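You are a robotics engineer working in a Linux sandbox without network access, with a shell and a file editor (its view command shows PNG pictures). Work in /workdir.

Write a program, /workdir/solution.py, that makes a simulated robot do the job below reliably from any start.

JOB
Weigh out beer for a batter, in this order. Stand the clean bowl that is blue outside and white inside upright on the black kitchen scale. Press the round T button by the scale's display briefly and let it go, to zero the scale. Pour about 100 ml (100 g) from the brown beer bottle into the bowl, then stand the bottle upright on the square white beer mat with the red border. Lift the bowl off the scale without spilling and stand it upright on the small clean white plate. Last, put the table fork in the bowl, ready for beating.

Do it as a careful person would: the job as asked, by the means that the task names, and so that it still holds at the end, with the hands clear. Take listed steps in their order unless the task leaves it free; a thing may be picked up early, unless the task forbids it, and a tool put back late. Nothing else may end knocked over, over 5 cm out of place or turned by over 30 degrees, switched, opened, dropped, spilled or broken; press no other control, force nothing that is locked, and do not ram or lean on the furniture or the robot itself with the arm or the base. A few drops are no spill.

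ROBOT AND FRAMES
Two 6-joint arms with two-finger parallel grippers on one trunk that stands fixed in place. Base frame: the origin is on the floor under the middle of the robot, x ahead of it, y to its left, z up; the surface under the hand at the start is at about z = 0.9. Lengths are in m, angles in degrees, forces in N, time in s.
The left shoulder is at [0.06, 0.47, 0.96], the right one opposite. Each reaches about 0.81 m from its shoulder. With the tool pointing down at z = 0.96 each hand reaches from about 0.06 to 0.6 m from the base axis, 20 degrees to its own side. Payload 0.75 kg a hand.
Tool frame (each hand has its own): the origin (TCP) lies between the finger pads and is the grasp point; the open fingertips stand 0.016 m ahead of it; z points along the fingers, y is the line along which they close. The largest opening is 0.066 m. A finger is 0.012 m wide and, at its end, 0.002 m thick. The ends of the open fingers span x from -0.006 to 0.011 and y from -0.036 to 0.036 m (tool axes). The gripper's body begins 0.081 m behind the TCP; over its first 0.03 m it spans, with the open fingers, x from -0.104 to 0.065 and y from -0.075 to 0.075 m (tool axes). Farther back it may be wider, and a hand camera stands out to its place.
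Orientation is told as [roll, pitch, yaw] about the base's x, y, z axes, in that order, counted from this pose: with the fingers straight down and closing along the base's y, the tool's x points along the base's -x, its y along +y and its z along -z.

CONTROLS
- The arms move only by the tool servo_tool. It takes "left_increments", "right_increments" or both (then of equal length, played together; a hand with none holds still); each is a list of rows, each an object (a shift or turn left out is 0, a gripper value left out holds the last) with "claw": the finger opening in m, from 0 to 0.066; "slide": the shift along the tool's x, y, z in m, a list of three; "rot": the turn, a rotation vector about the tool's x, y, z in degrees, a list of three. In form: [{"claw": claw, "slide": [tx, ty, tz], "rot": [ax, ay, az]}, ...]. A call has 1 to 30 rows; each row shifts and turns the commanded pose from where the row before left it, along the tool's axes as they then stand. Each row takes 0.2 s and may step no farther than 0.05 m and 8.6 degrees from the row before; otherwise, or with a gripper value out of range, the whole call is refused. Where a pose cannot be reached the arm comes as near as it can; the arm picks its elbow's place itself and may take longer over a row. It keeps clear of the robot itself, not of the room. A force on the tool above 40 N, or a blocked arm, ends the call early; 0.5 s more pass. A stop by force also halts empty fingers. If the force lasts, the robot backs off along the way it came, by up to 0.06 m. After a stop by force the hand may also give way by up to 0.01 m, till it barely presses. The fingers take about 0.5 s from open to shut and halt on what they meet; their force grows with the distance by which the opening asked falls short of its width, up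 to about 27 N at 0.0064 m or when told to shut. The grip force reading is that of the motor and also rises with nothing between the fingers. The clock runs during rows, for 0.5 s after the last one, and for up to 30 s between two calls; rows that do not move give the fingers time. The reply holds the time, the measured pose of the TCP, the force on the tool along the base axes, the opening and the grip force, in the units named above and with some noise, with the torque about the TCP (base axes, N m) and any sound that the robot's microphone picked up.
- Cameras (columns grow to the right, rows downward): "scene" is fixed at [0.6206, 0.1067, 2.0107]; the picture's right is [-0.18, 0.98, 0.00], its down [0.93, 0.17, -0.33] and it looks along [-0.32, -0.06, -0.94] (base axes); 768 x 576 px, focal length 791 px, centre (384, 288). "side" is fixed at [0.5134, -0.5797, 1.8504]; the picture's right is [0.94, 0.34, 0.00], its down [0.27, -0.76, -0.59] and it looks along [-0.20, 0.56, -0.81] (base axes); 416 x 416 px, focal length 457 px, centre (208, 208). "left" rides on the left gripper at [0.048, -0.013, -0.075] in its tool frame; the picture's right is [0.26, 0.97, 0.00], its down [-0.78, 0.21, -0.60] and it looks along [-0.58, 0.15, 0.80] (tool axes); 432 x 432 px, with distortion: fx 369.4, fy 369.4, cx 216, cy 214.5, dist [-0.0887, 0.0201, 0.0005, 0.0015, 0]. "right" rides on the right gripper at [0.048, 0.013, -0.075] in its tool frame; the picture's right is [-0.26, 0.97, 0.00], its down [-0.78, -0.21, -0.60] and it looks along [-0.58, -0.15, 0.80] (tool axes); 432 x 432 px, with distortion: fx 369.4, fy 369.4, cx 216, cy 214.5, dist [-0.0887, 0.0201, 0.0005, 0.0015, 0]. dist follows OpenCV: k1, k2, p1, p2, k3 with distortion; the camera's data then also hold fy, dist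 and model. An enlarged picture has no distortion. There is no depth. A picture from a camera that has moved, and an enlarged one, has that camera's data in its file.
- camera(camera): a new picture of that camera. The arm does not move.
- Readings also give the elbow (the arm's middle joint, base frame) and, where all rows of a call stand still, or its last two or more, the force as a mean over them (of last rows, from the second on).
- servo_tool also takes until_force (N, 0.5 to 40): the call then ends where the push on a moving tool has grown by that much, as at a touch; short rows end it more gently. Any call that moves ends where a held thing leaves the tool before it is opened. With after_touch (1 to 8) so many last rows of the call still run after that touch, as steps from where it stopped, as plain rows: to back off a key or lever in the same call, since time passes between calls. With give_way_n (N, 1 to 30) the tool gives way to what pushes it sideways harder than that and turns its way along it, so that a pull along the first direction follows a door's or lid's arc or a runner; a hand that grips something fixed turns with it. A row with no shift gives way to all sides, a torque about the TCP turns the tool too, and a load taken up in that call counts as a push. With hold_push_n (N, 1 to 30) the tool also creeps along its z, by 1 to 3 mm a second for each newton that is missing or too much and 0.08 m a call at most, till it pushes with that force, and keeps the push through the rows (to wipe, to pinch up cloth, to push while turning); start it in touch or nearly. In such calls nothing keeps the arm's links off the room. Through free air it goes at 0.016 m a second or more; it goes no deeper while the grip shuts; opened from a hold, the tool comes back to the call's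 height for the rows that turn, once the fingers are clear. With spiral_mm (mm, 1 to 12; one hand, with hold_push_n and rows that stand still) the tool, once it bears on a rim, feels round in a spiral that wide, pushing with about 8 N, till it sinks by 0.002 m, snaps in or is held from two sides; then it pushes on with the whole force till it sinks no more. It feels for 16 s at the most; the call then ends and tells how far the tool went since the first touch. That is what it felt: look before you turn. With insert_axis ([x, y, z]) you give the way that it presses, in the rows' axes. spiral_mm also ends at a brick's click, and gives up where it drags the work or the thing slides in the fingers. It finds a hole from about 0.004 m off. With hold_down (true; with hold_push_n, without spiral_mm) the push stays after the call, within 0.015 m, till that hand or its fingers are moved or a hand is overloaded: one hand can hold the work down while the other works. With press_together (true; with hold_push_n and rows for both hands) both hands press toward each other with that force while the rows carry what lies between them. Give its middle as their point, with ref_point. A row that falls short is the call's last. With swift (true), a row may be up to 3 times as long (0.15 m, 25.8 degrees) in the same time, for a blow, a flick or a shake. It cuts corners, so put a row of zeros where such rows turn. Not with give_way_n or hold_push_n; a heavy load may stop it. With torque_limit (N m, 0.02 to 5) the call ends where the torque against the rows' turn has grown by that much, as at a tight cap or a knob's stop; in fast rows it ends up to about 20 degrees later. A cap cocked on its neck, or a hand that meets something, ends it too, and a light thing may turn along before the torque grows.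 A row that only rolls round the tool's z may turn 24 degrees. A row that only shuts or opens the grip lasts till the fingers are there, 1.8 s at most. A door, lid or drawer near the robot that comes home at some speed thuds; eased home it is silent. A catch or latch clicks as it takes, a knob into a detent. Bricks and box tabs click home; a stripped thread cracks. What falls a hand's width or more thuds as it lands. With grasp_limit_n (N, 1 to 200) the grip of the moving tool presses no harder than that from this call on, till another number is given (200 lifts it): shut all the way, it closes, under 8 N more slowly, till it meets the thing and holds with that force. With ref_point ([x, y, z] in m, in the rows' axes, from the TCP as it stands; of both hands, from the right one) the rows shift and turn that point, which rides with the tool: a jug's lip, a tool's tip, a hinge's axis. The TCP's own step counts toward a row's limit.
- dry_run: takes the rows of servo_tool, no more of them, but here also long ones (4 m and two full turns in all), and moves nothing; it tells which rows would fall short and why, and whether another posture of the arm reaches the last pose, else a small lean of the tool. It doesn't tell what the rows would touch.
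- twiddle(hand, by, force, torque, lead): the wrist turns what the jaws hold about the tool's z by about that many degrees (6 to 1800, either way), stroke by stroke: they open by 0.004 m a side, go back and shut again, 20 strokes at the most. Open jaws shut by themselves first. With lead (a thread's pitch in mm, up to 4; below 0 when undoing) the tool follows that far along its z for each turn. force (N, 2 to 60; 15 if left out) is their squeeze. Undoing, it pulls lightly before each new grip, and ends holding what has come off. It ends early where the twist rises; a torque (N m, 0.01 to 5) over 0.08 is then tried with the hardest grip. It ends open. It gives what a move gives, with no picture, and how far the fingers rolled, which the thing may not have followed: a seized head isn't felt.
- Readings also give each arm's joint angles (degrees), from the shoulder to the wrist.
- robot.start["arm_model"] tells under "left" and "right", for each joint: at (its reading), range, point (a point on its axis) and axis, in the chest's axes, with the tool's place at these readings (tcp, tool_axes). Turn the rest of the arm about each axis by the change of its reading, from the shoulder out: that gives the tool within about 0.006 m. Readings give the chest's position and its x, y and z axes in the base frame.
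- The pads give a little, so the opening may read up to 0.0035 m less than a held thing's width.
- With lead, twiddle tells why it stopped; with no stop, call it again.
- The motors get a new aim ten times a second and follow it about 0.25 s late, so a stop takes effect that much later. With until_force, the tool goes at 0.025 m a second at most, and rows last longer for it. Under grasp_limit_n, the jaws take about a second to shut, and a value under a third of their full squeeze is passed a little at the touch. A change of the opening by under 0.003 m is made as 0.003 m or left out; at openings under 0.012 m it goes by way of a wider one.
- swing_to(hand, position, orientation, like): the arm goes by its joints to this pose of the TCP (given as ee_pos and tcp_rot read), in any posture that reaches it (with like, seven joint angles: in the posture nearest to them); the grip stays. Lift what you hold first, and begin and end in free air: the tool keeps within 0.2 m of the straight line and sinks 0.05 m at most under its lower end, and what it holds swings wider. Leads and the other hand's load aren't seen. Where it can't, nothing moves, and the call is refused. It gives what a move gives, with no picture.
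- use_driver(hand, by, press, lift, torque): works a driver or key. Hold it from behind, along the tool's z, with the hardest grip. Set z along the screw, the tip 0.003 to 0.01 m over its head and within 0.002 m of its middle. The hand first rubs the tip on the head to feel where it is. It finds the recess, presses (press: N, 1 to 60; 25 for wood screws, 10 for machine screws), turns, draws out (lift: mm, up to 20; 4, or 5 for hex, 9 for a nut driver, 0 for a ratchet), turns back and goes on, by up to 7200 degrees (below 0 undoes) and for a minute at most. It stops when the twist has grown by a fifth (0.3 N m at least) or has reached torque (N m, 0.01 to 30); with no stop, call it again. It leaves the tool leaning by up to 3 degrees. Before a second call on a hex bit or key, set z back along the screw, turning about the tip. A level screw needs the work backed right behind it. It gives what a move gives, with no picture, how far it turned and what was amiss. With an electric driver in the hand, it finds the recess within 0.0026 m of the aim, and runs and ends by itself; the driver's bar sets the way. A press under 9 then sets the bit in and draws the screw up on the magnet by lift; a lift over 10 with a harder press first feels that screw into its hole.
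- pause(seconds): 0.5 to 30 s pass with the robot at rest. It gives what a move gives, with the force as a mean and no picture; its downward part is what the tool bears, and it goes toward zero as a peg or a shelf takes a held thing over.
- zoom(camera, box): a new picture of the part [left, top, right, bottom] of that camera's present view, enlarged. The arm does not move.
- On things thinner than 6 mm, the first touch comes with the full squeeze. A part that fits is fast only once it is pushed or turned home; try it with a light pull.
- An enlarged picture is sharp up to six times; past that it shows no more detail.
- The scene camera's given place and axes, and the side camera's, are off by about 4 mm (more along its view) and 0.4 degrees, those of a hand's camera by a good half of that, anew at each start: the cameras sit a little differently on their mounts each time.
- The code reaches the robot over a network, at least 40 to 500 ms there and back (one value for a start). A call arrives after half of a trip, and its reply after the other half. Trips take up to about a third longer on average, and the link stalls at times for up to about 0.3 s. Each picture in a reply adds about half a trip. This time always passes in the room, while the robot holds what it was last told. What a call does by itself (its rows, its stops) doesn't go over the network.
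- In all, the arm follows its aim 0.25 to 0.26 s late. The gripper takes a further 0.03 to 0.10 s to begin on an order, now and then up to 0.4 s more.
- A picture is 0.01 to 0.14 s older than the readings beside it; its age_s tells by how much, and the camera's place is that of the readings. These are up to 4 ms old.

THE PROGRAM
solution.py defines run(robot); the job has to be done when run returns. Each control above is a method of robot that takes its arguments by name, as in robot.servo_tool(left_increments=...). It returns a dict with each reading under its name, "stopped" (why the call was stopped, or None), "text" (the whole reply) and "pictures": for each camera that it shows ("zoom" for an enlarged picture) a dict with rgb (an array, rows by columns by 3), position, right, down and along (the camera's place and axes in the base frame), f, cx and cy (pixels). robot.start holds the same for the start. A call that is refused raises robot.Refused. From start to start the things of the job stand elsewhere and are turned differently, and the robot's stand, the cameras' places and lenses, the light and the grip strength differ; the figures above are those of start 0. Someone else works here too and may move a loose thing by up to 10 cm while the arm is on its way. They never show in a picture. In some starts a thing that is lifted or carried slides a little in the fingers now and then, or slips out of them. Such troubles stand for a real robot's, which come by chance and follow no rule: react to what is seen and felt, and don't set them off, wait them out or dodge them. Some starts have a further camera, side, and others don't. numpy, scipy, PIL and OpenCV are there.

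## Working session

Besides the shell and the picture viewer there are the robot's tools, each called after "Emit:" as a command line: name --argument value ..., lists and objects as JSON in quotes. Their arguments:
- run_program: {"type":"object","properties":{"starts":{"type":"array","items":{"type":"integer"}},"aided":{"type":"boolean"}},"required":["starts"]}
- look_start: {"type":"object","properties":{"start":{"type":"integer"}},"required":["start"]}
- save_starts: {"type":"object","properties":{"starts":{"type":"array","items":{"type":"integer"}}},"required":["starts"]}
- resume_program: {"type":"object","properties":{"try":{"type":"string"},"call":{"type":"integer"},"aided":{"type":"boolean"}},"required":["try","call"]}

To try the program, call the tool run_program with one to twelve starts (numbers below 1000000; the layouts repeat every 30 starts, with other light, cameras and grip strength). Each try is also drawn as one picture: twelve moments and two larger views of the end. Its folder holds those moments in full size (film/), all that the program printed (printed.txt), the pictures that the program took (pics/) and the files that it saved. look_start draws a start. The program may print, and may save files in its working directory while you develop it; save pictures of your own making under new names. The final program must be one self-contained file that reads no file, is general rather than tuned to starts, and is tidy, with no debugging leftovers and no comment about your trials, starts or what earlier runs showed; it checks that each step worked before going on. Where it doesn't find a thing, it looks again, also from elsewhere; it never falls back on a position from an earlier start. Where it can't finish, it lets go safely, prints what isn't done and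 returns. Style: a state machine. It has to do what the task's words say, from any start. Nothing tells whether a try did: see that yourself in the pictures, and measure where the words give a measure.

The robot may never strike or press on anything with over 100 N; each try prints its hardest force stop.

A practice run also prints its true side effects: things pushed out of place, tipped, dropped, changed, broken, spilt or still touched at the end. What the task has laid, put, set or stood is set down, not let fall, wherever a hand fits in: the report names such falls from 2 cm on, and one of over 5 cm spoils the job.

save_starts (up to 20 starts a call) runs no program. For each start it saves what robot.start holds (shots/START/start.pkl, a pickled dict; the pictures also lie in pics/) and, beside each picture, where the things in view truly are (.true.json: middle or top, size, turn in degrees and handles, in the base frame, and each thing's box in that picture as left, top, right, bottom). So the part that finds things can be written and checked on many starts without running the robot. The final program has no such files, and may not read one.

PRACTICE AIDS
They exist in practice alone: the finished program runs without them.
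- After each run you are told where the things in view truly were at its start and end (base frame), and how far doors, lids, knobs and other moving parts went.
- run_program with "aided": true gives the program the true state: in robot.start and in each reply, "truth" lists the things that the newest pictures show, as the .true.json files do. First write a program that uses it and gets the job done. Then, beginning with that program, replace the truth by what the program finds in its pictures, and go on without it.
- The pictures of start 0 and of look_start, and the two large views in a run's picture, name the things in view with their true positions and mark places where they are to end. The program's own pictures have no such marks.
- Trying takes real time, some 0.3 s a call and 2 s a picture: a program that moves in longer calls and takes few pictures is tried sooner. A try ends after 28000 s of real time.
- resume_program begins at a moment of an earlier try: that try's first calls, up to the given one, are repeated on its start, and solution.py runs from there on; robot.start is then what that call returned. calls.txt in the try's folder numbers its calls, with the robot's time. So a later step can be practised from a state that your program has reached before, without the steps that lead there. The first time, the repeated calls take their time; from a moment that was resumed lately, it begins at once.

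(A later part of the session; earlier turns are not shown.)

```bash
cd /workdir; cat src/p4_world.py src/p6_eyes.py
```

```text
# ---------------------------------------------------------------- seeing

class View:
    """One picture, with the arms' readings at that moment. Its pose is kept up to date by the world model."""

    def __init__(self, camera, picture, arms):
        self.camera = camera
        self.rgb = cv2.GaussianBlur(picture["rgb"].astype(np.float32), (0, 0), 0.7)
        axes = np.array([picture[key] for key in ("right", "down", "along")], float).T
        self.pose = self.given = rot_exp(rot_log(axes)), np.array(picture["position"], float)
        self.focal = np.array([picture["f"], picture.get("fy", picture["f"])], float)
        self.centre = np.array([picture["cx"], picture["cy"]], float) - 0.5
        self.size = np.array(self.rgb.shape[1::-1])
        self.distortion = picture.get("dist")
        self.note_arms(arms)

    def note_arms(self, arms):
        self.joints = {name: arm.read_joints() for name, arm in arms.items()}
        self.openings = {name: arm.width() for name, arm in arms.items()}

    def pixels(self, local):
        """Pixels of points that are given in the camera's axes."""
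        flat = local[..., :2] / np.maximum(local[..., 2:], 1e-3)
        if self.distortion is not None:
            k1, k2, p1, p2, _ = self.distortion
            x, y = np.moveaxis(np.clip(flat, -3, 3), -1, 0)
            square = np.minimum(x * x + y * y, 2)
            gain = 1 + square * (k1 + square * k2)
            flat = np.stack([x * gain + 2 * p1 * x * y + p2 * (square + 2 * x * x),
                             y * gain + p1 * (square + 2 * y * y) + 2 * p2 * x * y], -1)
        return flat * self.focal + self.centre

    def local(self, points):
        return (points - self.pose[1]) @ self.pose[0]

    def project(self, points):
        return self.pixels(self.local(points))

    def balanced(self):
        """The colours as shares of the picture's white."""
        light = self.rgb.sum(-1)
        return (self.rgb + 1) / np.median(self.rgb[light >= np.percentile(light, 97)] + 1, axis=0)

    def within(self, pixels, margin=2):
        return ((pixels > margin) & (pixels < self.size - 1 - margin)).all(-1)


def sample(image, pixels, order=1):
    return map_coordinates(image, [pixels[..., 1], pixels[..., 0]], order=order, mode="nearest")


def contrast(bright, dark):
    return (bright - dark) / (np.abs(bright) + np.abs(dark) + 30)


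def agreement(view, image, free, bright, dark, full_contrast=0.25, tints=None):
    """How well pairs of pixels are bright and dark, from 0 to 1; pairs that cannot be seen count a little."""
    score = np.clip(contrast(sample(image, bright), sample(image, dark)) / full_contrast, 0, 1)
    if tints is not None:
        score = score * sample(tints[0], bright, 0) * sample(tints[1], dark, 0)
    return np.where(view.within(bright) & view.within(dark) & (sample(free, bright, 0) > 0), score, 0.35)


class Outline:
    """The edges of one thing as they are expected in one view."""

    def __init__(self, world, view, thing, state):
        self.world, self.view, self.thing = world, view, thing
        pose = world.seen_pose(view, thing, state)
        self.points, tangents, bright = np.moveaxis(thing.edges(invert(pose)[1]), 1, 0)
        local = placed(pose, self.points)
        self.at = view.pixels(local)
        along, toward = (view.pixels(placed(pose, self.points + 1e-4 * way)) - self.at for way in (tangents, bright))
        normals = unit(along[:, ::-1] * (1, -1))
        self.normals = normals * np.sign((normals * toward).sum(1, keepdims=True))
        self.noise = np.hypot(0.5, 0.0004 * view.focal[0] / np.maximum(local[:, 2], 0.03))
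        self.image, self.free = view.rgb @ thing.channel, world.free_of_cover(view, thing)
        self.visible = view.within(self.at, 4) & (sample(self.free, self.at, 0) > 0)

    def predicted(self, states):
        return self.view.pixels(placed(self.world.seen_pose(self.view, self.thing, states), self.points))

    def score(self, states, reach):
        at, step = self.predicted(states)[:, ::2], (self.normals * self.noise[:, None] * reach)[::2]
        return agreement(self.view, self.image, self.free, at + step, at - step).sum(1)

    def measure(self, reach):
        """Offsets of the picture's edges along the normals, and which of them are there at all."""
        steps = np.arange(-reach - 2, reach + 2.1, 0.5)
        profile = sample(self.image, self.at[:, None] + (self.normals * self.noise[:, None])[:, None] * steps[:, None])
        rise, steps = profile[:, 6:] - profile[:, :-6], steps[3:-3]
        best = (rise * np.exp(-0.5 * (steps / reach) ** 2))[:, 1:-1].argmax(1) + 1
        rows = np.arange(len(best))
        near = np.abs(np.arange(len(steps)) - best[:, None]) <= 4
        weights = np.maximum(rise - 0.6 * rise[rows, best][:, None], 0) * near + 1e-9
        clear = contrast(profile[rows, best + 6], profile[rows, best]) > 0.07
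        return self.noise * (weights * steps).sum(1) / weights.sum(1), clear & self.visible


class World:
    """Joint estimate of the arms' joint offsets, the cameras' mounting errors and the poses of the things.

    Each picture updates it as an iterated Kalman filter, from the edges of the things in view.
    """

    def __init__(self):
        self.arms, self.things, self.blocks = {}, [], {}
        self.mean, self.cov = np.zeros(0), np.zeros((0, 0))
        self.random = np.random.default_rng(0)
        for hand in ("left", "right"):
            self.reset(hand + " joints", 0, np.array([0.9, 0.6, 0.6, 2.3, 2.3, 2.3]) * DEG)
            self.reset(hand, 0, [0.2 * DEG] * 3 + [0.0017, 0.0017, 0.0033])
        for camera in ("scene", "side"):
            self.reset(camera, 0, [0.35 * DEG] * 3 + [0.004, 0.004, 0.008])

    def reset(self, name, mean, spread):
        if name not in self.blocks:
            self.blocks[name] = np.arange(len(spread)) + len(self.mean)
            self.mean, self.cov = np.pad(self.mean, (0, len(spread))), np.pad(self.cov, (0, len(spread)))
        block = self.blocks[name]
        self.mean[block] = mean
        self.cov[block, :] = self.cov[:, block] = 0
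        self.cov[block, block] = np.square(spread)

    def loosen(self, name, spread):
        self.cov[self.blocks[name], self.blocks[name]] += np.square(spread)

    def value(self, name, state=None):
        return (self.mean if state is None else state)[..., self.blocks[name]]

    def doubt(self, thing):
        """How unsure the thing's place on the counter is."""
        block = self.blocks[thing.name][:2]
        return np.sqrt(np.linalg.eigvalsh(self.cov[np.ix_(block, block)])[-1])

    def put(self, thing, place, yaw=0.0, spread=0.005):
        """From now on the thing stands upright at about this place."""
        thing.holder = None
        turn = 4 * DEG if len(thing.yaws) > 1 else 1e-4
        self.reset(thing.name, [*place, 0, 0, yaw], [spread, spread, 3e-4, 1e-3, 1e-3, turn])
        if thing not in self.things:
            self.things.append(thing)

    def support(self, thing, spot):
        """The height of what a thing would stand on at this spot."""
        return max([COUNTER] + [COUNTER + other.floor for other in self.things
                                if other.floor and thing.stands_on_things
                                and norm(self.place(other, other.seat)[:2] - spot) < other.seat_radius])

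    def attach(self, thing, arm, shift):
        """From now on the thing rides with this hand, whose closing has shifted it a little."""
        thing.last_stand = self.place(thing)
        thing.holder, thing.grip_pose = arm, arm.pose()
        self.reset(thing.name, self.value(thing.name) + np.r_[shift, 0, 0, 0], [0.002] * 3 + [1 * DEG] * 2 + [1e-4])

    def loosen_grip(self, thing):
        """A held thing may have slid along the pads, most likely downward, or turned between them."""
        rot, pos = thing.grip_pose
        self.mean[self.blocks[thing.name][2]] -= max(self.felt_height(thing) - self.grip_height(thing), 0)
        lever = self.value(thing.name)[:3] - pos
        slides = 0.002 * rot[:, 0], 0.002 * rot[:, 2], 0.008 * unit(UP - rot[:, 1] * rot[2, 1])
        ways = np.array([np.r_[slide, 0, 0, 0] for slide in slides]
                        + [turn * np.r_[np.cross(axis, lever), axis[:2], 0] for turn, axis in zip(thing.play, rot.T)])
        self.cov[np.ix_(*[self.blocks[thing.name]] * 2)] += ways.T @ ways

    def other(self, arm):
        return next(other for other in self.arms.values() if other is not arm)

    def load_of(self, arm):
        return next((thing for thing in self.things if thing.holder is arm), None)

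    def in_hand(self, thing):
        """A held thing's pose in the tool's axes."""
        return compose(invert(thing.holder.pose()), self.pose(thing))

    def grip_height(self, thing):
        """How far above its foot a thing is held."""
        return invert(self.in_hand(thing))[1][2]

    def felt_height(self, thing):
        """How far above its foot a thing is held at least, by the opening of the fingers."""
        return np.interp(thing.holder.width(), *thing.slipping.T, right=0)

    def hand_pose(self, name, joints, state):
        return self.arms[name].forward(joints + self.value(name + " joints", state))

    def pose(self, thing, view=None, state=None):
        values = self.value(thing.name, state)
        pose = rot_x(values[..., 3]) @ rot_y(values[..., 4]) @ rot_z(values[..., 5]), values[..., :3]
        if thing.holder is None:
            return pose
        joints = thing.holder.read_joints() if view is None else view.joints[thing.holder.name]
        return compose(self.hand_pose(thing.holder.name, joints, state), compose(invert(thing.grip_pose), pose))

    def place(self, thing, point=np.zeros(3)):
        rot, pos = self.pose(thing)
        return pos + rot @ point

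    def camera_pose(self, view, state=None):
        pose = view.given
        if view.camera in self.arms:
            joints = view.joints[view.camera]
            mount = compose(invert(self.arms[view.camera].forward(joints)), pose)
            pose = compose(self.hand_pose(view.camera, joints, state), mount)
        error = self.value(view.camera, state) + self.value("picture", state)[..., :6]
        return compose(pose, (rot_exp(error[..., :3]), error[..., 3:]))

    def seen_pose(self, view, thing, state):
        return compose(invert(self.camera_pose(view, state)), self.pose(thing, view, state))

    def admit(self, view):
        """Begin with a new picture, which has a small error of its own in pose and in where its edges lie."""
        turn, shift = (0.12 * DEG, 0.0008) if view.camera in self.arms else (0.02 * DEG, 0.0002)
        self.reset("picture", 0, [turn] * 3 + [shift] * 3 + [0.4])
        view.pose = self.camera_pose(view)

    def free_of_cover(self, view, thing=None):
        """Mask of the pixels where neither the robot nor another tall thing can hide this thing."""
        free = np.ones(view.rgb.shape[:2], np.uint8)

        def block(points):
            local = view.local(points)
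            if local[:, 2].min() > 0.003:
                cv2.fillConvexPoly(free, cv2.convexHull(np.round(view.pixels(local)).astype(np.int32)), 0)

        for name, arm in self.arms.items():
            q = view.joints[name] + self.value(name + " joints")
            for side in (-1, 1):
                block(placed(arm.forward(q), finger_corners(view.openings[name], side)))
            if name != view.camera:
                disc = ring(1, 0, 12)[:, 0] @ view.pose[0].T
                for centre, radius in zip(*arm_balls(arm.shoulder, q, view.openings[name])):
                    block(centre + disc * (radius + 0.006))
        for other in self.things:
            if other.is_tall and other is not thing:
                rings = [ring(radius + 0.003, height, 16)[:, 0] for height, radius in other.profile]
                for lower, upper in zip(rings, rings[1:]):
                    block(placed(self.pose(other, view), np.vstack([lower, upper])))
        return free

    def search(self, view, thing, low, high, height):
        """The best pose (x, y, yaw) of an upright thing within a rectangle, with its score."""
        image, free = view.rgb @ thing.channel, self.free_of_cover(view, thing)
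        tints = thing.tints(*np.moveaxis(view.balanced(), -1, 0))
        pairs = self.random.permutation(thing.contrasts())

        def scores(poses, part):
            points = placed((rot_z(poses[:, 2]), np.c_[poses[:, :2], np.full(len(poses), height)]), part.reshape(-1, 3))
            pixels = view.project(points)
            return agreement(view, image, free, pixels[:, ::2], pixels[:, 1::2], thing.full_contrast, tints).sum(1)

        places = grid(*(np.arange(a, b, 0.003) for a, b in zip(low, high)))
        poses = thing.candidates(places, view.pose[1])
        poses[:, :2] -= turned(rot_z(poses[:, 2]), pairs[:, 0].mean(0))[:, :2] * (len(thing.yaws) > 1)
        total = np.zeros(len(poses))
        for part in np.array_split(pairs, len(pairs) // 4):
            total = total + np.concatenate([scores(some, part) for some in np.array_split(poses, 1 + len(poses) // 50000)])
            keep = np.argsort(-total)[:max(len(total) // 4, 1500)]
            poses, total = poses[keep], total[keep]
        return poses[0], total[0] / len(pairs)

    def rough_state(self, view, things):
        """The state, drawn from the present estimate, whose edges fit the picture best."""
        outlines = [Outline(self, view, thing, self.mean) for thing in things]
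        values, vectors = np.linalg.eigh(self.cov)
        root, best = vectors * np.sqrt(np.maximum(values, 0)), self.mean
        for spread, count, reach in ((1.4, 2500, 8), (0.4, 600, 5), (0.15, 300, 3)):
            states = best + spread * self.random.standard_normal((count, len(best))) @ root.T
            states[0] = best
            best = states[sum(outline.score(states, reach) for outline in outlines).argmax()]
        return best

    def fit(self, view, things, state):
        """One iterated update from a rough state: the new state and covariance, and the share of edges found."""
        for reach in (10, 7, 5, 4, 4):
            view.pose = self.camera_pose(view, state)
            slopes, misses, weights, shares = [], [], [], {}
            for thing in things:
                outline = Outline(self, view, thing, state)
                offsets, found = outline.measure(reach)
                moved = outline.predicted(state + 1e-5 * np.eye(len(state))) - outline.at
                slope = (moved * outline.normals).sum(-1).T / 1e-5
                slope[:, self.blocks["picture"][6]] = 1
                miss = offsets - self.value("picture", state)[6]
                ratio = miss / outline.noise
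                slopes.append(slope)
                misses.append(miss)
                weights.append(found * min(1, 30 / max(found.sum(), 1)) / outline.noise ** 2
                               / (1 + (4 * ratio / reach) ** 2) ** 2)
                shares[thing] = (found & (np.abs(ratio) < 2.2)).sum() / max(outline.visible.sum(), 16)
            root = np.sqrt(np.concatenate(weights))
            slope, miss = np.vstack(slopes) * root[:, None], np.concatenate(misses) * root
            gain = np.linalg.solve(np.eye(len(state)) + self.cov @ slope.T @ slope, self.cov)
            pull = slope.T @ (miss + slope @ (state - self.mean))
            state = self.mean + gain @ pull
        surprise = (state - self.mean) @ (pull - slope.T @ slope @ (state - self.mean))
        return state, (gain + gain.T) / 2, shares, surprise

    def update(self, view, things=None):
        """Learn from a picture. Returns the things that it shows where they are thought to be."""
        self.admit(view)
        things = things or [thing for thing in self.things if thing.holder is None and thing.has_edges]
        things = [thing for thing in things if Outline(self, view, thing, self.mean).visible.sum() >= 8]
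        while things:
            state, cov, shares, surprise = self.fit(view, things, self.rough_state(view, things))
            worst = min(things, key=lambda thing: shares[thing] / thing.least_share)
            if shares[worst] >= worst.least_share and surprise < 45:
                self.mean, self.cov = state, cov
                break
            things.remove(worst)
        view.pose = self.camera_pose(view)
        return things


# ---------------------------------------------------------------- looking for things

NEAR_CORNER, FAR_CORNER = np.array([0.18, -0.6]), np.array([0.74, 0.62])


class Eyes:
    """Takes pictures and finds things in them."""

    def __init__(self, link, world):
        self.link, self.world = link, world
        self.first = {name: View(name, picture, world.arms) for name, picture in link.robot.start["pictures"].items()}
        self.fixed = [name for name in ("scene", "side") if name in self.first]
        self.mounts = {name: compose(invert(arm.read_pose()), self.first[name].given)
                       for name, arm in world.arms.items()}

    def preview(self, camera):
        """What is known of a picture before it is taken."""
        view = copy.copy(self.first[camera])
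        view.note_arms(self.world.arms)
        if camera in self.mounts:
            view.given = compose(self.world.arms[camera].read_pose(), self.mounts[camera])
        self.world.admit(view)
        return view

    def take(self, camera, around=None, reach=0.0):
        """A new picture; with around, enlarged to that reach round this point."""
        arguments = {}
        if around is not None:
            view = self.preview(camera)
            local = view.local(around)
            half = np.maximum(reach * view.focal[0] / max(local[2], 0.05), view.size.min() / 12)
            half = half * view.size / view.size.min()
            if (half < 0.45 * view.size).all():
                centre = np.clip(view.pixels(local), half, view.size - half)
                arguments["box"] = [int(round(edge)) for edge in (*(centre - half), *(centre + half))]
        reply = self.link.call("zoom" if arguments else "camera", camera=camera, **arguments)
        view = View(camera, reply["pictures"]["zoom" if arguments else camera], self.world.arms)
        self.world.admit(view)
        return view

    def close_up(self, camera, around, reach):
        """A new picture that is enlarged if the camera is a distant, fixed one."""
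        return self.take(camera, around, reach) if camera in self.fixed else self.take(camera)

    def visible_share(self, camera, thing):
        return Outline(self.world, self.preview(camera), thing, self.world.mean).visible.mean()

    def sees(self, view, thing):
        """Whether the picture shows the thing about where it is thought to be; the estimate is refined if so."""
        self.world.loosen(thing.name, [0.002, 0.002, 0, 0, 0, 1 * DEG * (len(thing.yaws) > 1)])
        return thing in self.world.update(view)

    def discovers(self, view, thing, low, high, heights):
        """Search a rectangle for the thing, and take it as found if its edges fit there."""
        world = self.world
        guesses = [(*world.search(view, thing, low, high, height), height) for height in heights]
        for pose, score, height in sorted(guesses, key=lambda guess: -guess[1]):
            if score > thing.least_score:
                before = world.mean.copy(), world.cov.copy(), list(world.things), dict(world.blocks)
                world.put(thing, at_height(pose, world.support(thing, pose[:2])), pose[2], 0.006)
                if thing in world.update(view):
                    return True
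                world.mean, world.cov, world.things, world.blocks = before
        return False

    def spots(self, camera, thing):
        """Look at a thing with one camera; where it is not as it was, search round that place."""
        place = self.world.place(thing)
        view = self.close_up(camera, place + thing.height * UP / 2, 0.2)
        return self.sees(view, thing) or self.discovers(view, thing, place[:2] - 0.13, place[:2] + 0.13,
                                                        sorted({round(place[2], 3), COUNTER}))

    def confirm(self, thing):
        """Look at a thing with the cameras that show most of it. None means that it is hidden from them all."""
        shares = {camera: self.visible_share(camera, thing) for camera in self.first}
        cameras = sorted((camera for camera in shares if shares[camera] > 0.35 or camera == "scene"),
                         key=lambda camera: -shares[camera] - 0.25 * (camera == "scene"))
        if any(self.spots(camera, thing) for camera in cameras):
            return True
        return False if max(shares[camera] for camera in cameras) > 0.6 else None

    def measure_held(self, thing):
        """See how a thing sits in the fingers, in case it has slid."""
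        world = self.world
        world.loosen_grip(thing)
        for camera in [*self.fixed, world.other(thing.holder).name, thing.holder.name]:
            if self.visible_share(camera, thing) > (0.04 if camera == thing.holder.name else 0.35):
                world.update(self.close_up(camera, world.place(thing, 0.6 * thing.height * UP), 0.14), [thing])

    def scan(self, camera, thing, whole):
        """Search the whole counter: in the camera's whole picture first, then in enlarged parts of it."""
        world = self.world
        heights = [COUNTER]
        if self.discovers(whole, thing, NEAR_CORNER, FAR_CORNER, heights):
            if camera not in self.fixed or self.sees(self.take(camera, world.place(thing), 0.2), thing):
                return True
            world.things.remove(thing)
        if camera in self.fixed:
            for y in (0.15, -0.15, 0.42, -0.42):
                centre = np.array([0.45, y, COUNTER])
                if self.discovers(self.take(camera, centre, 0.28), thing, centre[:2] - 0.26, centre[:2] + 0.26, heights):
                    return True
        return False

    def fork_pose(self, view, fork, centre, reach):
        """The score and pose of what looks most like the fork on the counter round a place."""
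        lines = Lines(view, centre)
        guesses = lines.guesses(fork, centre[:2] - reach, centre[:2] + reach)
        return max((lines.best_pose(fork.looks(side), guesses) for side in {False, fork.fallen}), key=lambda found: found[0])

    def spots_fork(self, camera, fork, place=None):
        """Look closely for the fork round a place, or round where it is thought to be."""
        place = self.world.place(fork) if place is None else place
        view = self.close_up(camera, place, 0.14)
        score, pose = self.fork_pose(view, fork, place, 0.16)
        if score > fork.least_score:
            self.world.put(fork, at_height(pose, COUNTER), pose[2])
        return score > fork.least_score

    def scan_for_fork(self, camera, fork, centre):
        score, pose = self.fork_pose(self.take(camera, centre, 0.24), fork, centre, np.array([0.19, 0.28]))
        return score > 0.75 * fork.least_score and self.spots_fork(camera, fork, at_height(pose, COUNTER))

    def fork_is_in(self, camera, fork, bowl):
        """Whether the fork's handle leans out of the bowl, whichever way."""
        foot = self.world.place(bowl)
        lines = Lines(self.take(camera, foot + bowl.height * UP, 0.16), foot)
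        yaw, along, aside = grid(np.arange(0, 360, 2.5) * DEG, np.arange(-0.062, -0.044, 0.004), np.arange(-0.02, 0.021, 0.004)).T
        places = foot + along[:, None] * heading(yaw) + aside[:, None] * heading(yaw + np.pi / 2)
        return any(lines.best_pose(fork.looks(side), np.c_[places[:, :2], yaw], foot[2] + 0.052, fork.slope_in_bowl,
                                   tines_count=False)[0] > fork.least_score for side in {False, fork.fallen})

    def grams(self, camera, scale, refit=True):
        view = self.take(camera, self.world.place(scale, scale.display), 0.05)
        grams = None if refit else read_display(view, self.world.pose(scale))
        if grams is None and self.world.update(view, [scale]):
            grams = read_display(view, self.world.pose(scale))
        return grams
```

```bash
cd /workdir; cat src/p7_plan.py src/p8_moves.py
```

```text
# ---------------------------------------------------------------- planning

MAST = (-0.17, 0.0, 0.06, 2.5)
BACK_HEIGHT = 1.03
HOVER, BACK_OFF = 0.04, 0.06
EASY_HEFT, MOST_HEFT = 1.15, 1.25
# The bottle's tilt, and how far its mouth is then short of the bowl's middle and above the rim.
POUR_PATH = np.array([(0, 0.15, 0.19), (30, 0.072, 0.165), (45, 0.034, 0.13), (55, 0.018, 0.105), (60, 0.015, 0.093),
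                      (75, 0.015, 0.07), (90, 0.015, 0.056), (110, 0.015, 0.05)])


def crowding(gaps, wanted=0.035):
    """Cost of the gaps (last axis) to a number of obstacles."""
    return np.where(gaps.min(-1) > 0.003, ((np.maximum(wanted - gaps, 0) / 0.012) ** 2).sum(-1), np.inf)


def distance_cost(first, second):
    """Cost of going from one posture to another."""
    return np.nan_to_num(0.4 * norm(first - second) ** 2, nan=np.inf, posinf=np.inf)


def ranked(costs):
    """The numbers of the options that are possible at all, the cheapest first."""
    return np.argsort(costs)[:np.isfinite(costs).sum()]


def ball_gaps(centres, radii, others, other_radii):
    return norm(centres[..., None, :] - others[..., None, :, :]) - radii[:, None] - other_radii


class Planner:
    """Chooses postures and ways that keep clear of the things, the back of the counter and the robot itself."""

    def __init__(self, world):
        self.world = world
        self.back = FAR_CORNER[0]
        self.most_heft = MOST_HEFT

    def balls(self, arm, q, opening, grip=None, load=None):
        centres, radii = arm_balls(arm.shoulder, q, opening)
        if load is None:
            return centres, radii
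        held = placed(compose(arm.forward(q), grip), load.balls[:, :3])
        return np.concatenate([centres, held], -2), np.r_[radii, load.balls[:, 3]]

    def balls_now(self, arm, q=None):
        """The balls of an arm and its load, as it stands or in other postures."""
        load = self.world.load_of(arm)
        return self.balls(arm, arm.joints() if q is None else q, arm.width(), load and self.world.in_hand(load), load)

    def post_gaps(self, thing, centres, radii):
        posts = np.array(thing.posts() if thing else [MAST], float).reshape(-1, 4)
        if thing:
            posts[:, [0, 1, 3]] = placed(self.world.pose(thing), posts[:, [0, 1, 3]])
        aside = np.maximum(norm(centres[..., None, :2] - posts[:, :2]) - posts[:, 2], 0)
        return np.hypot(aside, np.maximum(centres[..., 2:] - posts[:, 3], 0)).min(-1, initial=1) - radii

    def gaps(self, arm, centres, radii, touch=(), ignore=(), avoid=None):
        """The least gap of an arm's balls to each obstacle. The fingers may touch some things; some do not count."""
        index = np.arange(len(radii))
        fingers, arm_end = index < FINGER_BALLS, HAND_BALLS + 11
        outer = (index <= HAND_BALLS) | (index >= arm_end)
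        moving = (index < arm_end - 2) | outer
        gaps = [np.where(fingers & bool(touch) | ~moving, 1, centres[..., 2] - radii - COUNTER),
                np.hypot(np.maximum(self.back - centres[..., 0], 0),
                         np.maximum(centres[..., 2] - BACK_HEIGHT, 0)) - radii + 0.015]
        gaps += [np.where(fingers & (thing in touch), 1, self.post_gaps(thing, centres, radii))
                 for thing in self.world.things + [None] if thing not in ignore and not (thing and thing.holder)]
        own = slice(arm_end - 4, arm_end)
        gaps.append(ball_gaps(centres[..., outer, :], radii[outer], centres[..., own, :], radii[own]).min(-1))
        gaps.append(ball_gaps(centres, radii, *(avoid or self.balls_now(self.world.other(arm)))).min(-1) - 0.01)
        return np.stack([gap.min(-1) for gap in gaps], -1)

    def cost(self, arm, q, opening, grip=None, load=None, mass=0.0, **options):
        """Cost of each set of postures (set, posture, joint)."""
        total = strain(q)
        able = np.isfinite(total)
        total[able] += (np.maximum(heft(q[able], mass).max(1) - EASY_HEFT, 0) / 0.05) ** 2
        total[able] += crowding(self.gaps(arm, *self.balls(arm, q[able], opening, grip, load), **options).min(1))
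        return total

    def reach_cost(self, arm, pose, opening, steps, **options):
        """Postures and cost for an array of tool poses, each with some shifted copies (pose, step, xyz)."""
        rot, pos = pose
        shifted = pos[:, None] + np.stack(np.broadcast_arrays(0 * pos, *steps), 1)
        q = arm.inverse(np.repeat(rot[:, None], shifted.shape[1], 1), shifted)
        return q, self.cost(arm, q, opening, **options)

    def route(self, arm, start, goal):
        """Rows of a clear way between two postures, or None. A load turns about the upright only."""
        t = np.linspace(0, 1, 41)
        first, last = arm.forward(start), arm.forward(goal)
        loaded = self.world.load_of(arm) is not None
        change = last[0] @ first[0].T
        yaw = np.arctan2(change[1, 0] - change[0, 1], change[0, 0] + change[1, 1])
        paths, costs = [], []
        for height, wait, variant in grid([0, 0.12, 0.16, 0.2, 0.24, 0.29, 0.35], [0, 0.2], [0, 1]):
            share = smooth((t - wait) / (1 - 2 * wait))
            plain = start + share[:, None] * (goal - start)
            rot, pos, _, wrist = chain(arm.shoulder, plain)
            if loaded:
                spin = yaw - variant * np.copysign(2 * np.pi, yaw)
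                rot = rot_z(share * spin) @ first[0] @ rot_exp(share[:, None] * rot_log((rot_z(spin) @ first[0]).T @ last[0]))
            hop = np.maximum(COUNTER + height - pos[:, 2], 0) * smooth(np.minimum(t, 1 - t) / (0.4 - wait))
            path = arm.inverse(rot, wrist + rot[..., 2] * WRIST_TO_TCP + hop[:, None] * UP)
            if variant and not loaded:
                path[:, 3:] = plain[:, 3:]
            paths.append(path)
            costs.append((30 if loaded else 6) * hop.max() + wait)
        paths = np.array(paths)
        costs = costs + strain(paths[:, 3:])
        able = np.isfinite(costs)
        gaps = self.gaps(arm, *self.balls_now(arm, paths[able]))
        gaps += np.maximum(0.008 - gaps[:, :1], 0)
        far = np.minimum(*(norm(arm.forward(paths[able])[1] - end[1]) for end in (first, last)))
        costs[able] += crowding(gaps, np.minimum(0.025 + 0.4 * far, 0.035 if loaded else 0.06)[..., None]).sum(1) / 12
        if not np.isfinite(costs.min()):
            return None
        return self.paced(arm, paths[costs.argmin()], *((0.028, 5.0) if loaded else (0.043, 7.3)))

    def detour(self, arm, start, goal):
        """Rows of a clear way with a stop in free space near one of its ends, or None."""
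        yaw, *shift = grid(np.array([-40, 0, 40]) * DEG, [-0.12, 0, 0.08], [-0.12, 0, 0.12], [0.04, 0.12, 0.2]).T
        stops = np.vstack([arm.inverse(rot_z(yaw) @ rot, pos + np.transpose(shift))
                           for rot, pos in map(arm.forward, (start, goal))])
        stops = stops[np.isfinite(strain(stops[:, None]))]
        costs = strain(stops[:, None]) + crowding(self.gaps(arm, *self.balls_now(arm, stops)), 0.06)
        for stop in stops[ranked(costs + norm(stops - start) + norm(stops - goal))[:30]]:
            legs = self.route(arm, start, stop), self.route(arm, stop, goal)
            if all(leg is not None for leg in legs):
                return np.vstack(legs)
        return None

    def paced(self, arm, path, pace, turn):
        """The same path in rows that start and end softly."""
        rot, pos = arm.forward(path)
        effort = np.r_[0, np.cumsum(np.max([norm(np.diff(pos, axis=0)) / pace,
                                            norm(rot_log(np.swapaxes(rot[:-1], 1, 2) @ rot[1:])) / (turn * DEG),
                                            np.abs(np.diff(path, axis=0)).max(1) / (1.3 * turn * DEG)], 0) + 1e-9)]
        wanted = effort[-1] * eased(int(1.5 * effort[-1]) + 2)
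        return np.stack([np.interp(wanted, effort, joint) for joint in path.T], 1)

    def viewpoints(self, arm, mount, point, distances, wish=(0, 0), avoid=None):
        """Postures from which the hand's camera has a clear view of a point, the best first.

        The wish is the hand's yaw, counted from the way the arm points, and its lean.
        """
        yaw, lean, roll, distance = grid(np.arange(-90, 91, 15) * DEG, np.arange(-40, 31, 10) * DEG,
                                         np.array([-20, 0, 20]) * DEG, distances).T
        rot = rot_z(bearing(point - arm.shoulder) + yaw) @ rot_y(lean) @ rot_x(roll) @ TOOL_DOWN
        eye = point - rot @ mount[0] @ unit([0, -0.22, 1]) * distance[:, None]
        q, cost = self.reach_cost(arm, (rot, eye - rot @ mount[1]), OPEN, [], avoid=avoid)
        able = np.flatnonzero(np.isfinite(cost))
        ray = point + np.linspace(0.05, 0.9, 12)[:, None] * (eye[able] - point)[:, None]
        width = np.linspace(0.025, 0.005, 12)
        gaps = [ball_gaps(ray, width, *(avoid or self.balls_now(self.world.other(arm)))).min((1, 2))]
        gaps += [self.post_gaps(thing, ray, 0).min(1) for thing in self.world.things if thing.is_tall
                 and not thing.holder and norm((self.world.place(thing) - point)[:2]) > thing.radius]
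        cost = cost[able] + ((np.maximum(0.02 - np.stack(gaps, -1), 0) / 0.008) ** 2).sum(-1) + (
            ((yaw - wish[0]) / 0.7) ** 2 + ((lean - wish[1]) / 0.4) ** 2 + (roll / 0.5) ** 2
            + ((distance - distances[0]) / 0.08) ** 2)[able]
        return q[able[np.argsort(cost)], 0]

    def bowl_grasp(self, bowl, start, spot, parked):
        """The arm and rim grasp that best take the bowl to a spot, with the postures at both ends; or None."""
        sides, pitches = np.arange(0, 360, 15) * DEG, np.arange(-45, 46, 15) * DEG
        choices = grid([-1, 1], pitches, sides)
        rot, pos = bowl.grasp(choices[:, 2], choices[:, 0], choices[:, 1])
        best = np.inf, None
        for arm in self.world.arms.values():
            if self.world.load_of(arm):
                continue
            (take, take_cost), (put, put_cost) = (
                self.reach_cost(arm, (rot, pos + place), bowl.opening, [rot @ bowl.standoffs[0], HOVER * UP],
                                mass=bowl.mass, touch=[bowl], ignore=[bowl], avoid=parked[arm.name])
                for place in (start, spot))
            take, put = take[:, 0].reshape(-1, len(sides), 1, 6), put[:, 0].reshape(-1, 1, len(sides), 6)
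            cost = (take_cost + (choices[:, 1] / 0.4) ** 2).reshape(-1, len(sides), 1) + put_cost.reshape(-1, 1, len(sides))
            cost = cost + distance_cost(take, put)
            grip, first, last = np.unravel_index(cost.argmin(), cost.shape)
            if cost.min() < best[0]:
                flip, pitch, side = choices[grip * len(sides) + first]
                best = cost.min(), (arm, bowl.grasp(side, flip, pitch), take[grip, first, 0], put[grip, 0, last])
        return best[1]

    def relay_spot(self, bowl, spot, parked):
        """A free spot among the things from which the other arm can take the bowl on."""
        others = [thing for thing in self.world.things if thing is not bowl]
        front = min(self.world.place(thing)[0] - thing.radius for thing in others)
        places = grid(np.arange(front + 0.04, self.back - 0.1, 0.02), np.arange(-0.1, 0.25, 0.02), [COUNTER])
        free = np.min([self.post_gaps(thing, places, bowl.radius) for thing in others], 0) > 0.01
        for place in sorted(places[free], key=lambda place: norm(place - (0.3, 0, COUNTER)))[:40:2]:
            if self.bowl_grasp(bowl, place, spot, parked) and self.bowl_grasp(bowl, self.world.place(bowl), place, parked):
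                return place
        raise Trouble("no way to carry the bowl")

    def stand_options(self, arm, thing, grip, spot, avoid=None):
        """The postures (down, backed off, above) that stand a held thing on a spot, and their costs."""
        rot, pos = compose((rot_z(np.arange(0, 360, 7.5) * DEG), spot), invert(grip))
        return self.reach_cost(arm, (rot, pos), thing.opening, [-BACK_OFF * rot[..., 2], HOVER * UP],
                               mass=thing.mass, touch=[thing], ignore=[thing], avoid=avoid)

    def draw_in(self, arm, thing):
        """The shortest clear shift along the counter after which the shoulder can lift a gripped thing."""
        (rot, pos), foot = arm.goal(), self.world.place(thing)
        distance, turn = grid(np.arange(0, 0.121, 0.01), np.array([0, -20, 20, -40, 40]) * DEG).T
        steps = distance[:, None] * heading(bearing(arm.shoulder - pos) + turn)
        q = arm.inverse(rot, pos + steps)
        gaps = [self.post_gaps(other, foot + steps, thing.radius) for other in self.world.things if other is not thing]
        clear = (np.min(gaps, 0) > 0.008) & np.isfinite(strain(q[:, None])) | (distance == 0)
        cost = distance + np.maximum(heft(q, thing.mass) - self.most_heft, 0)
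        return steps[np.where(clear, cost, np.inf).argmin()]

    def pour_poses(self, arm, grip, rim, side, skew, nearer, tilts):
        """Tool poses that tilt the held bottle over the bowl, the hand pointing to that side."""
        rim = rim + nearer * heading(bearing(arm.shoulder - rim))
        way = heading(side - arm.side * np.pi / 2 + skew)
        rot = rot_exp(np.cross(UP, way) * tilts[:, None] * DEG) @ rot_z(side - bearing(grip[0][2]))
        back, high = (np.interp(tilts, POUR_PATH[:, 0], POUR_PATH[:, column])[:, None] for column in (1, 2))
        return compose((rot, rim - back * way + high * UP - rot[..., 2] * Bottle.height), invert(grip))

    def pour_options(self, arm, bottle, grip, rim, avoid):
        """Ways (side, skew, nearer) to pour, with their postures from upright to fully tilted and their costs."""
        ways = grid(np.arange(-90, 91, 10) * DEG, np.arange(-20, 21, 10) * DEG, [0, 0.02])
        q = np.array([arm.inverse(*self.pour_poses(arm, grip, rim, *way, np.linspace(0, 100, 9))) for way in ways])
        cost = self.cost(arm, q, OPEN, grip, bottle, bottle.mass, ignore=[bottle], avoid=avoid)
        return ways, q, cost + (ways[:, 1] / 0.3) ** 2 + (ways[:, 2] / 0.015) ** 2

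    def bottle_grasp(self, bottle, rim, spot, parked):
        """The arm and grasp that best take the bottle, pour from it if a rim is given, and stand it on a spot.

        If no grasp serves for both, the bottle will have to be put back after pouring and taken anew.
        """
        sides, best = np.arange(-120, 121, 7.5) * DEG, (np.inf, None)
        for arm in self.world.arms.values():
            avoid = parked[arm.name]
            for pitch in np.array([5, 10, 17, 25]) * DEG:
                rot, pos = bottle.grasp(sides, pitch)
                q, cost = self.reach_cost(arm, (rot, pos + self.world.place(bottle)), OPEN,
                                          [rot @ bottle.standoffs[1], rot @ bottle.standoffs[0], HOVER * UP],
                                          mass=bottle.mass / 2, touch=[bottle], avoid=avoid)
                if not np.isfinite(cost.min()):
                    continue
                grip = invert(bottle.grasp(0.0, pitch))
                ends, onward = self.stand_options(arm, bottle, grip, spot, avoid)
                if rim is not None:
                    _, pours, pour_cost = self.pour_options(arm, bottle, grip, rim, avoid)
                    onward = (onward + distance_cost(pours[:, :1], ends[:, 0])).min(1)
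                    ends, onward = pours, pour_cost + np.minimum(onward, 25)
                cost = cost + 6 * pitch + (onward + distance_cost(q[:, :1], ends[:, 0])).min(1)
                if cost.min() < best[0]:
                    best = cost.min(), (arm, bottle.grasp(sides[cost.argmin()], pitch), q[cost.argmin(), 2])
        if best[1] is None:
            raise Trouble("no way to carry the bottle")
        return best[1]

    def lay_options(self, arm, fork, grip, bowl, avoid=None):
        """Ways to lay the held fork in the bowl, with their postures (down, backed off, above) and costs."""
        ways = np.arange(0, 360, 10) * DEG
        rot, pos = compose(fork.lying_in_bowl(ways), invert(grip))
        q, cost = self.reach_cost(arm, (rot, pos + self.world.place(bowl)), fork.opening,
                                  [-BACK_OFF * rot[..., 2], 0.075 * UP], touch=[bowl], avoid=avoid)
        return ways, q, cost

    def fork_grasp(self, fork, bowl, parked):
        """The arm and grasp that best take the fork and lay it in the bowl."""
        choices, best = grid([-1, 1], np.array([-13, 0, 13]) * DEG), (np.inf, None)
        for arm in self.world.arms.values():
            for flip, pitch in choices:
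                grasp = fork.grasp(flip, pitch)
                rot, pos = compose(self.world.pose(fork), grasp)
                q, cost = self.reach_cost(arm, (rot[None], pos[None]), fork.opening,
                                          [rot @ fork.standoffs[0]], touch=[fork], avoid=parked[arm.name])
                _, ends, end_cost = self.lay_options(arm, fork, invert(grasp), bowl, parked[arm.name])
                total = cost[0] + 4 * abs(pitch) + (end_cost + distance_cost(ends[:, 0], q[0, 0])).min()
                if total < best[0]:
                    best = total, (arm, grasp, q[0, 1])
        if best[1] is None:
            raise Trouble("no way to carry the fork")
        return best[1]

    def press_options(self, scale, parked):
        """The arm and the tool's axes that best press the scale's button with shut fingers."""
        yaw, lean = grid(np.arange(-90, 91, 15) * DEG, np.arange(-35, 1, 5) * DEG).T
        best = np.inf, None
        for arm in self.world.arms.values():
            if self.world.load_of(arm):
                continue
            button = self.world.place(scale, scale.button)
            rot = rot_z(bearing(button - arm.shoulder) + yaw) @ rot_y(lean) @ TOOL_DOWN
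            q, cost = self.reach_cost(arm, (rot, button - rot @ FINGERTIP), 0.0, [0.1 * UP],
                                      touch=[scale], avoid=parked[arm.name])
            cost += (lean / 0.3) ** 2 + (yaw / 1.5) ** 2
            if cost.min() < best[0]:
                best = cost.min(), (arm, rot[cost.argmin()], q[cost.argmin(), 1])
        if best[1] is None:
            raise Trouble("no way to the scale's button")
        return best[1]


# ---------------------------------------------------------------- handling

class Hands:
    """Both arms at work: going places, watching, taking things up and setting them down."""

    def __init__(self, link, world, eyes, planner):
        self.link, self.world, self.eyes, self.planner = link, world, eyes, planner
        self.arms = list(world.arms.values())
        self.parked = {world.other(arm).name: planner.balls(arm, self.rest(arm), OPEN) for arm in self.arms}

    def rest(self, arm):
        """Out to the side, where the arm hides nothing."""
        place = at_height(arm.shoulder + (0.14, 0.25 * arm.side, 0), COUNTER + 0.3)
        return arm.inverse(rot_z(60 * DEG * arm.side) @ TOOL_DOWN, place)

    def check(self, arm, why=None):
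        """Stop the step if a move was cut short or the load is gone."""
        load = self.world.load_of(arm)
        if load and not load.held_width[0] < arm.width() < load.held_width[1]:
            raise Trouble(f"the {load.name} is no longer in the hand")
        if why:
            raise Trouble(f"the {arm.name} arm stopped: {why}")

    def travel(self, arm, goals, claw=None):
        """Go to the first of these postures to which there is a clear way. Returns its number."""
        load = self.world.load_of(arm)
        if arm.lost_aim and not load:
            arm.swing(arm.joints())
        for find_way, count in ((self.planner.route, 12), (self.planner.detour, 2)):
            for number, goal in enumerate(goals[:count]):
                path = find_way(arm, arm.wanted(), goal)
                if path is not None:
                    self.check(arm, arm.follow(path, claw=claw, trim=arm.trim * bool(load)))
                    return number
        raise Trouble(f"no clear way for the {arm.name} arm")

    def park(self, arm):
        if np.abs(arm.wanted() - self.rest(arm)).max() > 10 * DEG:
            self.travel(arm, [self.rest(arm)], OPEN)

    def watch(self, arm, point, distances, skip=0, **options):
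        """Turn this hand's camera to a point."""
        postures = self.planner.viewpoints(arm, self.eyes.mounts[arm.name], point, distances, **options)
        self.travel(arm, postures[skip::3], OPEN)

    def stand_by(self, arm, point, way, grip, load):
        """Let the free arm watch a point from beside the way of the working arm, or else keep out of that way."""
        helper = self.world.other(arm)
        if self.world.load_of(helper):
            return
        centres, radii = self.planner.balls(arm, way, OPEN, grip, load)
        centres = np.vstack([centres, centres + (HOVER + 0.02) * UP])
        try:
            self.watch(helper, point, (0.3, 0.38, 0.48), avoid=(centres.reshape(-1, 3), np.tile(radii, len(centres)) + 0.015))
        except Trouble:
            self.park(helper)

    def take(self, arm, thing, grasp, look):
        """Close in on a thing, looking at it from each standoff, then grip and lift it. grasp() gives the tool's pose."""
        def go(offset, **options):
            rot, pos = grasp()
            if norm(pos + rot @ offset - arm.goal()[1]) > 0.001:
                self.check(arm, arm.move(rot, pos + rot @ offset, **options))

        for standoff in thing.standoffs:
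            go(standoff, pace=0.025)
            arm.settle(0.003)
            rot, pos = grasp()
            if not look() or norm(grasp()[1] - pos) > 0.015 or norm(rot_log(grasp()[0] @ rot.T)) > 10 * DEG:
                raise Trouble(f"the {thing.name} is not where it was")
        go(-thing.run_in * UP, pace=0.025)
        arm.settle(0.0015)
        go(np.zeros(3), pace=0.012, claw=thing.opening)
        arm.settle(0.002, 2)
        self.check(arm, arm.grip(0))
        if not thing.held_width[0] < arm.width() < thing.held_width[1]:
            raise Trouble(f"the fingers missed the {thing.name}")
        rot, pos = grasp()
        across = unit(at_height(rot[:, 1], 0))
        self.world.attach(thing, arm, across * (across @ (arm.pose()[1] - pos)))
        self.lift(thing)

    def lift(self, thing):
        """Lift a gripped thing, drawn nearer first if it is too heavy at that reach. If it does not come well, put it back."""
        arm = thing.holder
        step = self.planner.draw_in(arm, thing)
        if step.any():
            thing.last_stand = thing.last_stand + step
            self.check(arm, arm.shift(step + 0.003 * UP, pace=0.012, burden=thing.mass))
        self.check(arm, arm.shift(HOVER * UP, pace=0.016, burden=thing.mass))
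        if arm.goal()[1][2] - arm.pose()[1][2] > 0.6 * HOVER:
            self.planner.most_heft -= 0.06
            self.set_down(thing, thing.last_stand)
            raise Trouble(f"the {thing.name} is too heavy at that reach")
        arm.settle(0.004, 2)
        self.check(arm)
        if thing.has_edges and self.has_slid(thing):
            self.set_down(thing, thing.last_stand)
            raise Trouble(f"the {thing.name} has slid in the fingers")

    def has_slid(self, thing):
        """Whether a held thing should be gripped anew; after two new grips, only if it is about to fall."""
        self.eyes.measure_held(thing)
        slid = self.world.grip_height(thing) - thing.grip_height > (0.012 if thing.regrips < 2 else 0.02)
        thing.regrips += slid
        return slid

    def stand(self, thing, base=None):
        """Carry a held thing to its base, or back to where it stood, and set it down."""
        arm, world = thing.holder, self.world

        def seat():
            return world.place(base, base.seat) if base else thing.last_stand

        for _ in range(4):
            spot = seat()
            q, cost = self.planner.stand_options(arm, thing, world.in_hand(thing), spot)
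            self.travel(arm, q[ranked(cost + distance_cost(q[:, 2], arm.wanted())), 2])
            arm.settle(0.004, 2)
            if base and self.eyes.confirm(base) is False:
                raise Trouble(f"the {base.name} is not where it was")
            if norm(seat() - spot) < 0.012:
                self.eyes.measure_held(thing)
                return self.set_down(thing, seat())
        raise Trouble(f"the {base.name} does not stay in its place")

    def set_down(self, thing, seat):
        """Lower a held thing onto a seat just below it, let go and back off."""
        arm, world = thing.holder, self.world
        rot, above = arm.goal()
        foot = above + rot @ world.in_hand(thing)[1]
        pos = at_height(above + seat - foot, seat[2] + world.grip_height(thing))
        if above[2] > pos[2] + 0.025:
            self.check(arm, arm.move(rot, pos + 0.018 * UP, pace=0.015))
            arm.settle(0.003, 2, np.diag([1, 1, 0.2]))
            self.check(arm)
        self.check(arm, arm.move(rot, pos - 0.004 * UP, least=9, burden=0))
        landed = world.place(thing)
        arm.relax()
        self.let_go(arm, thing.opening)
        world.put(thing, at_height(landed, seat[2]))
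        self.back_off(arm)

    def let_go(self, arm, opening):
        arm.grip(opening, rows=2)
        if arm.width() < opening - 0.006:
            arm.grip(opening, rows=4)

    def back_off(self, arm):
        self.check(arm, arm.shift(-BACK_OFF * arm.goal()[0][:, 2], pace=0.018))
```

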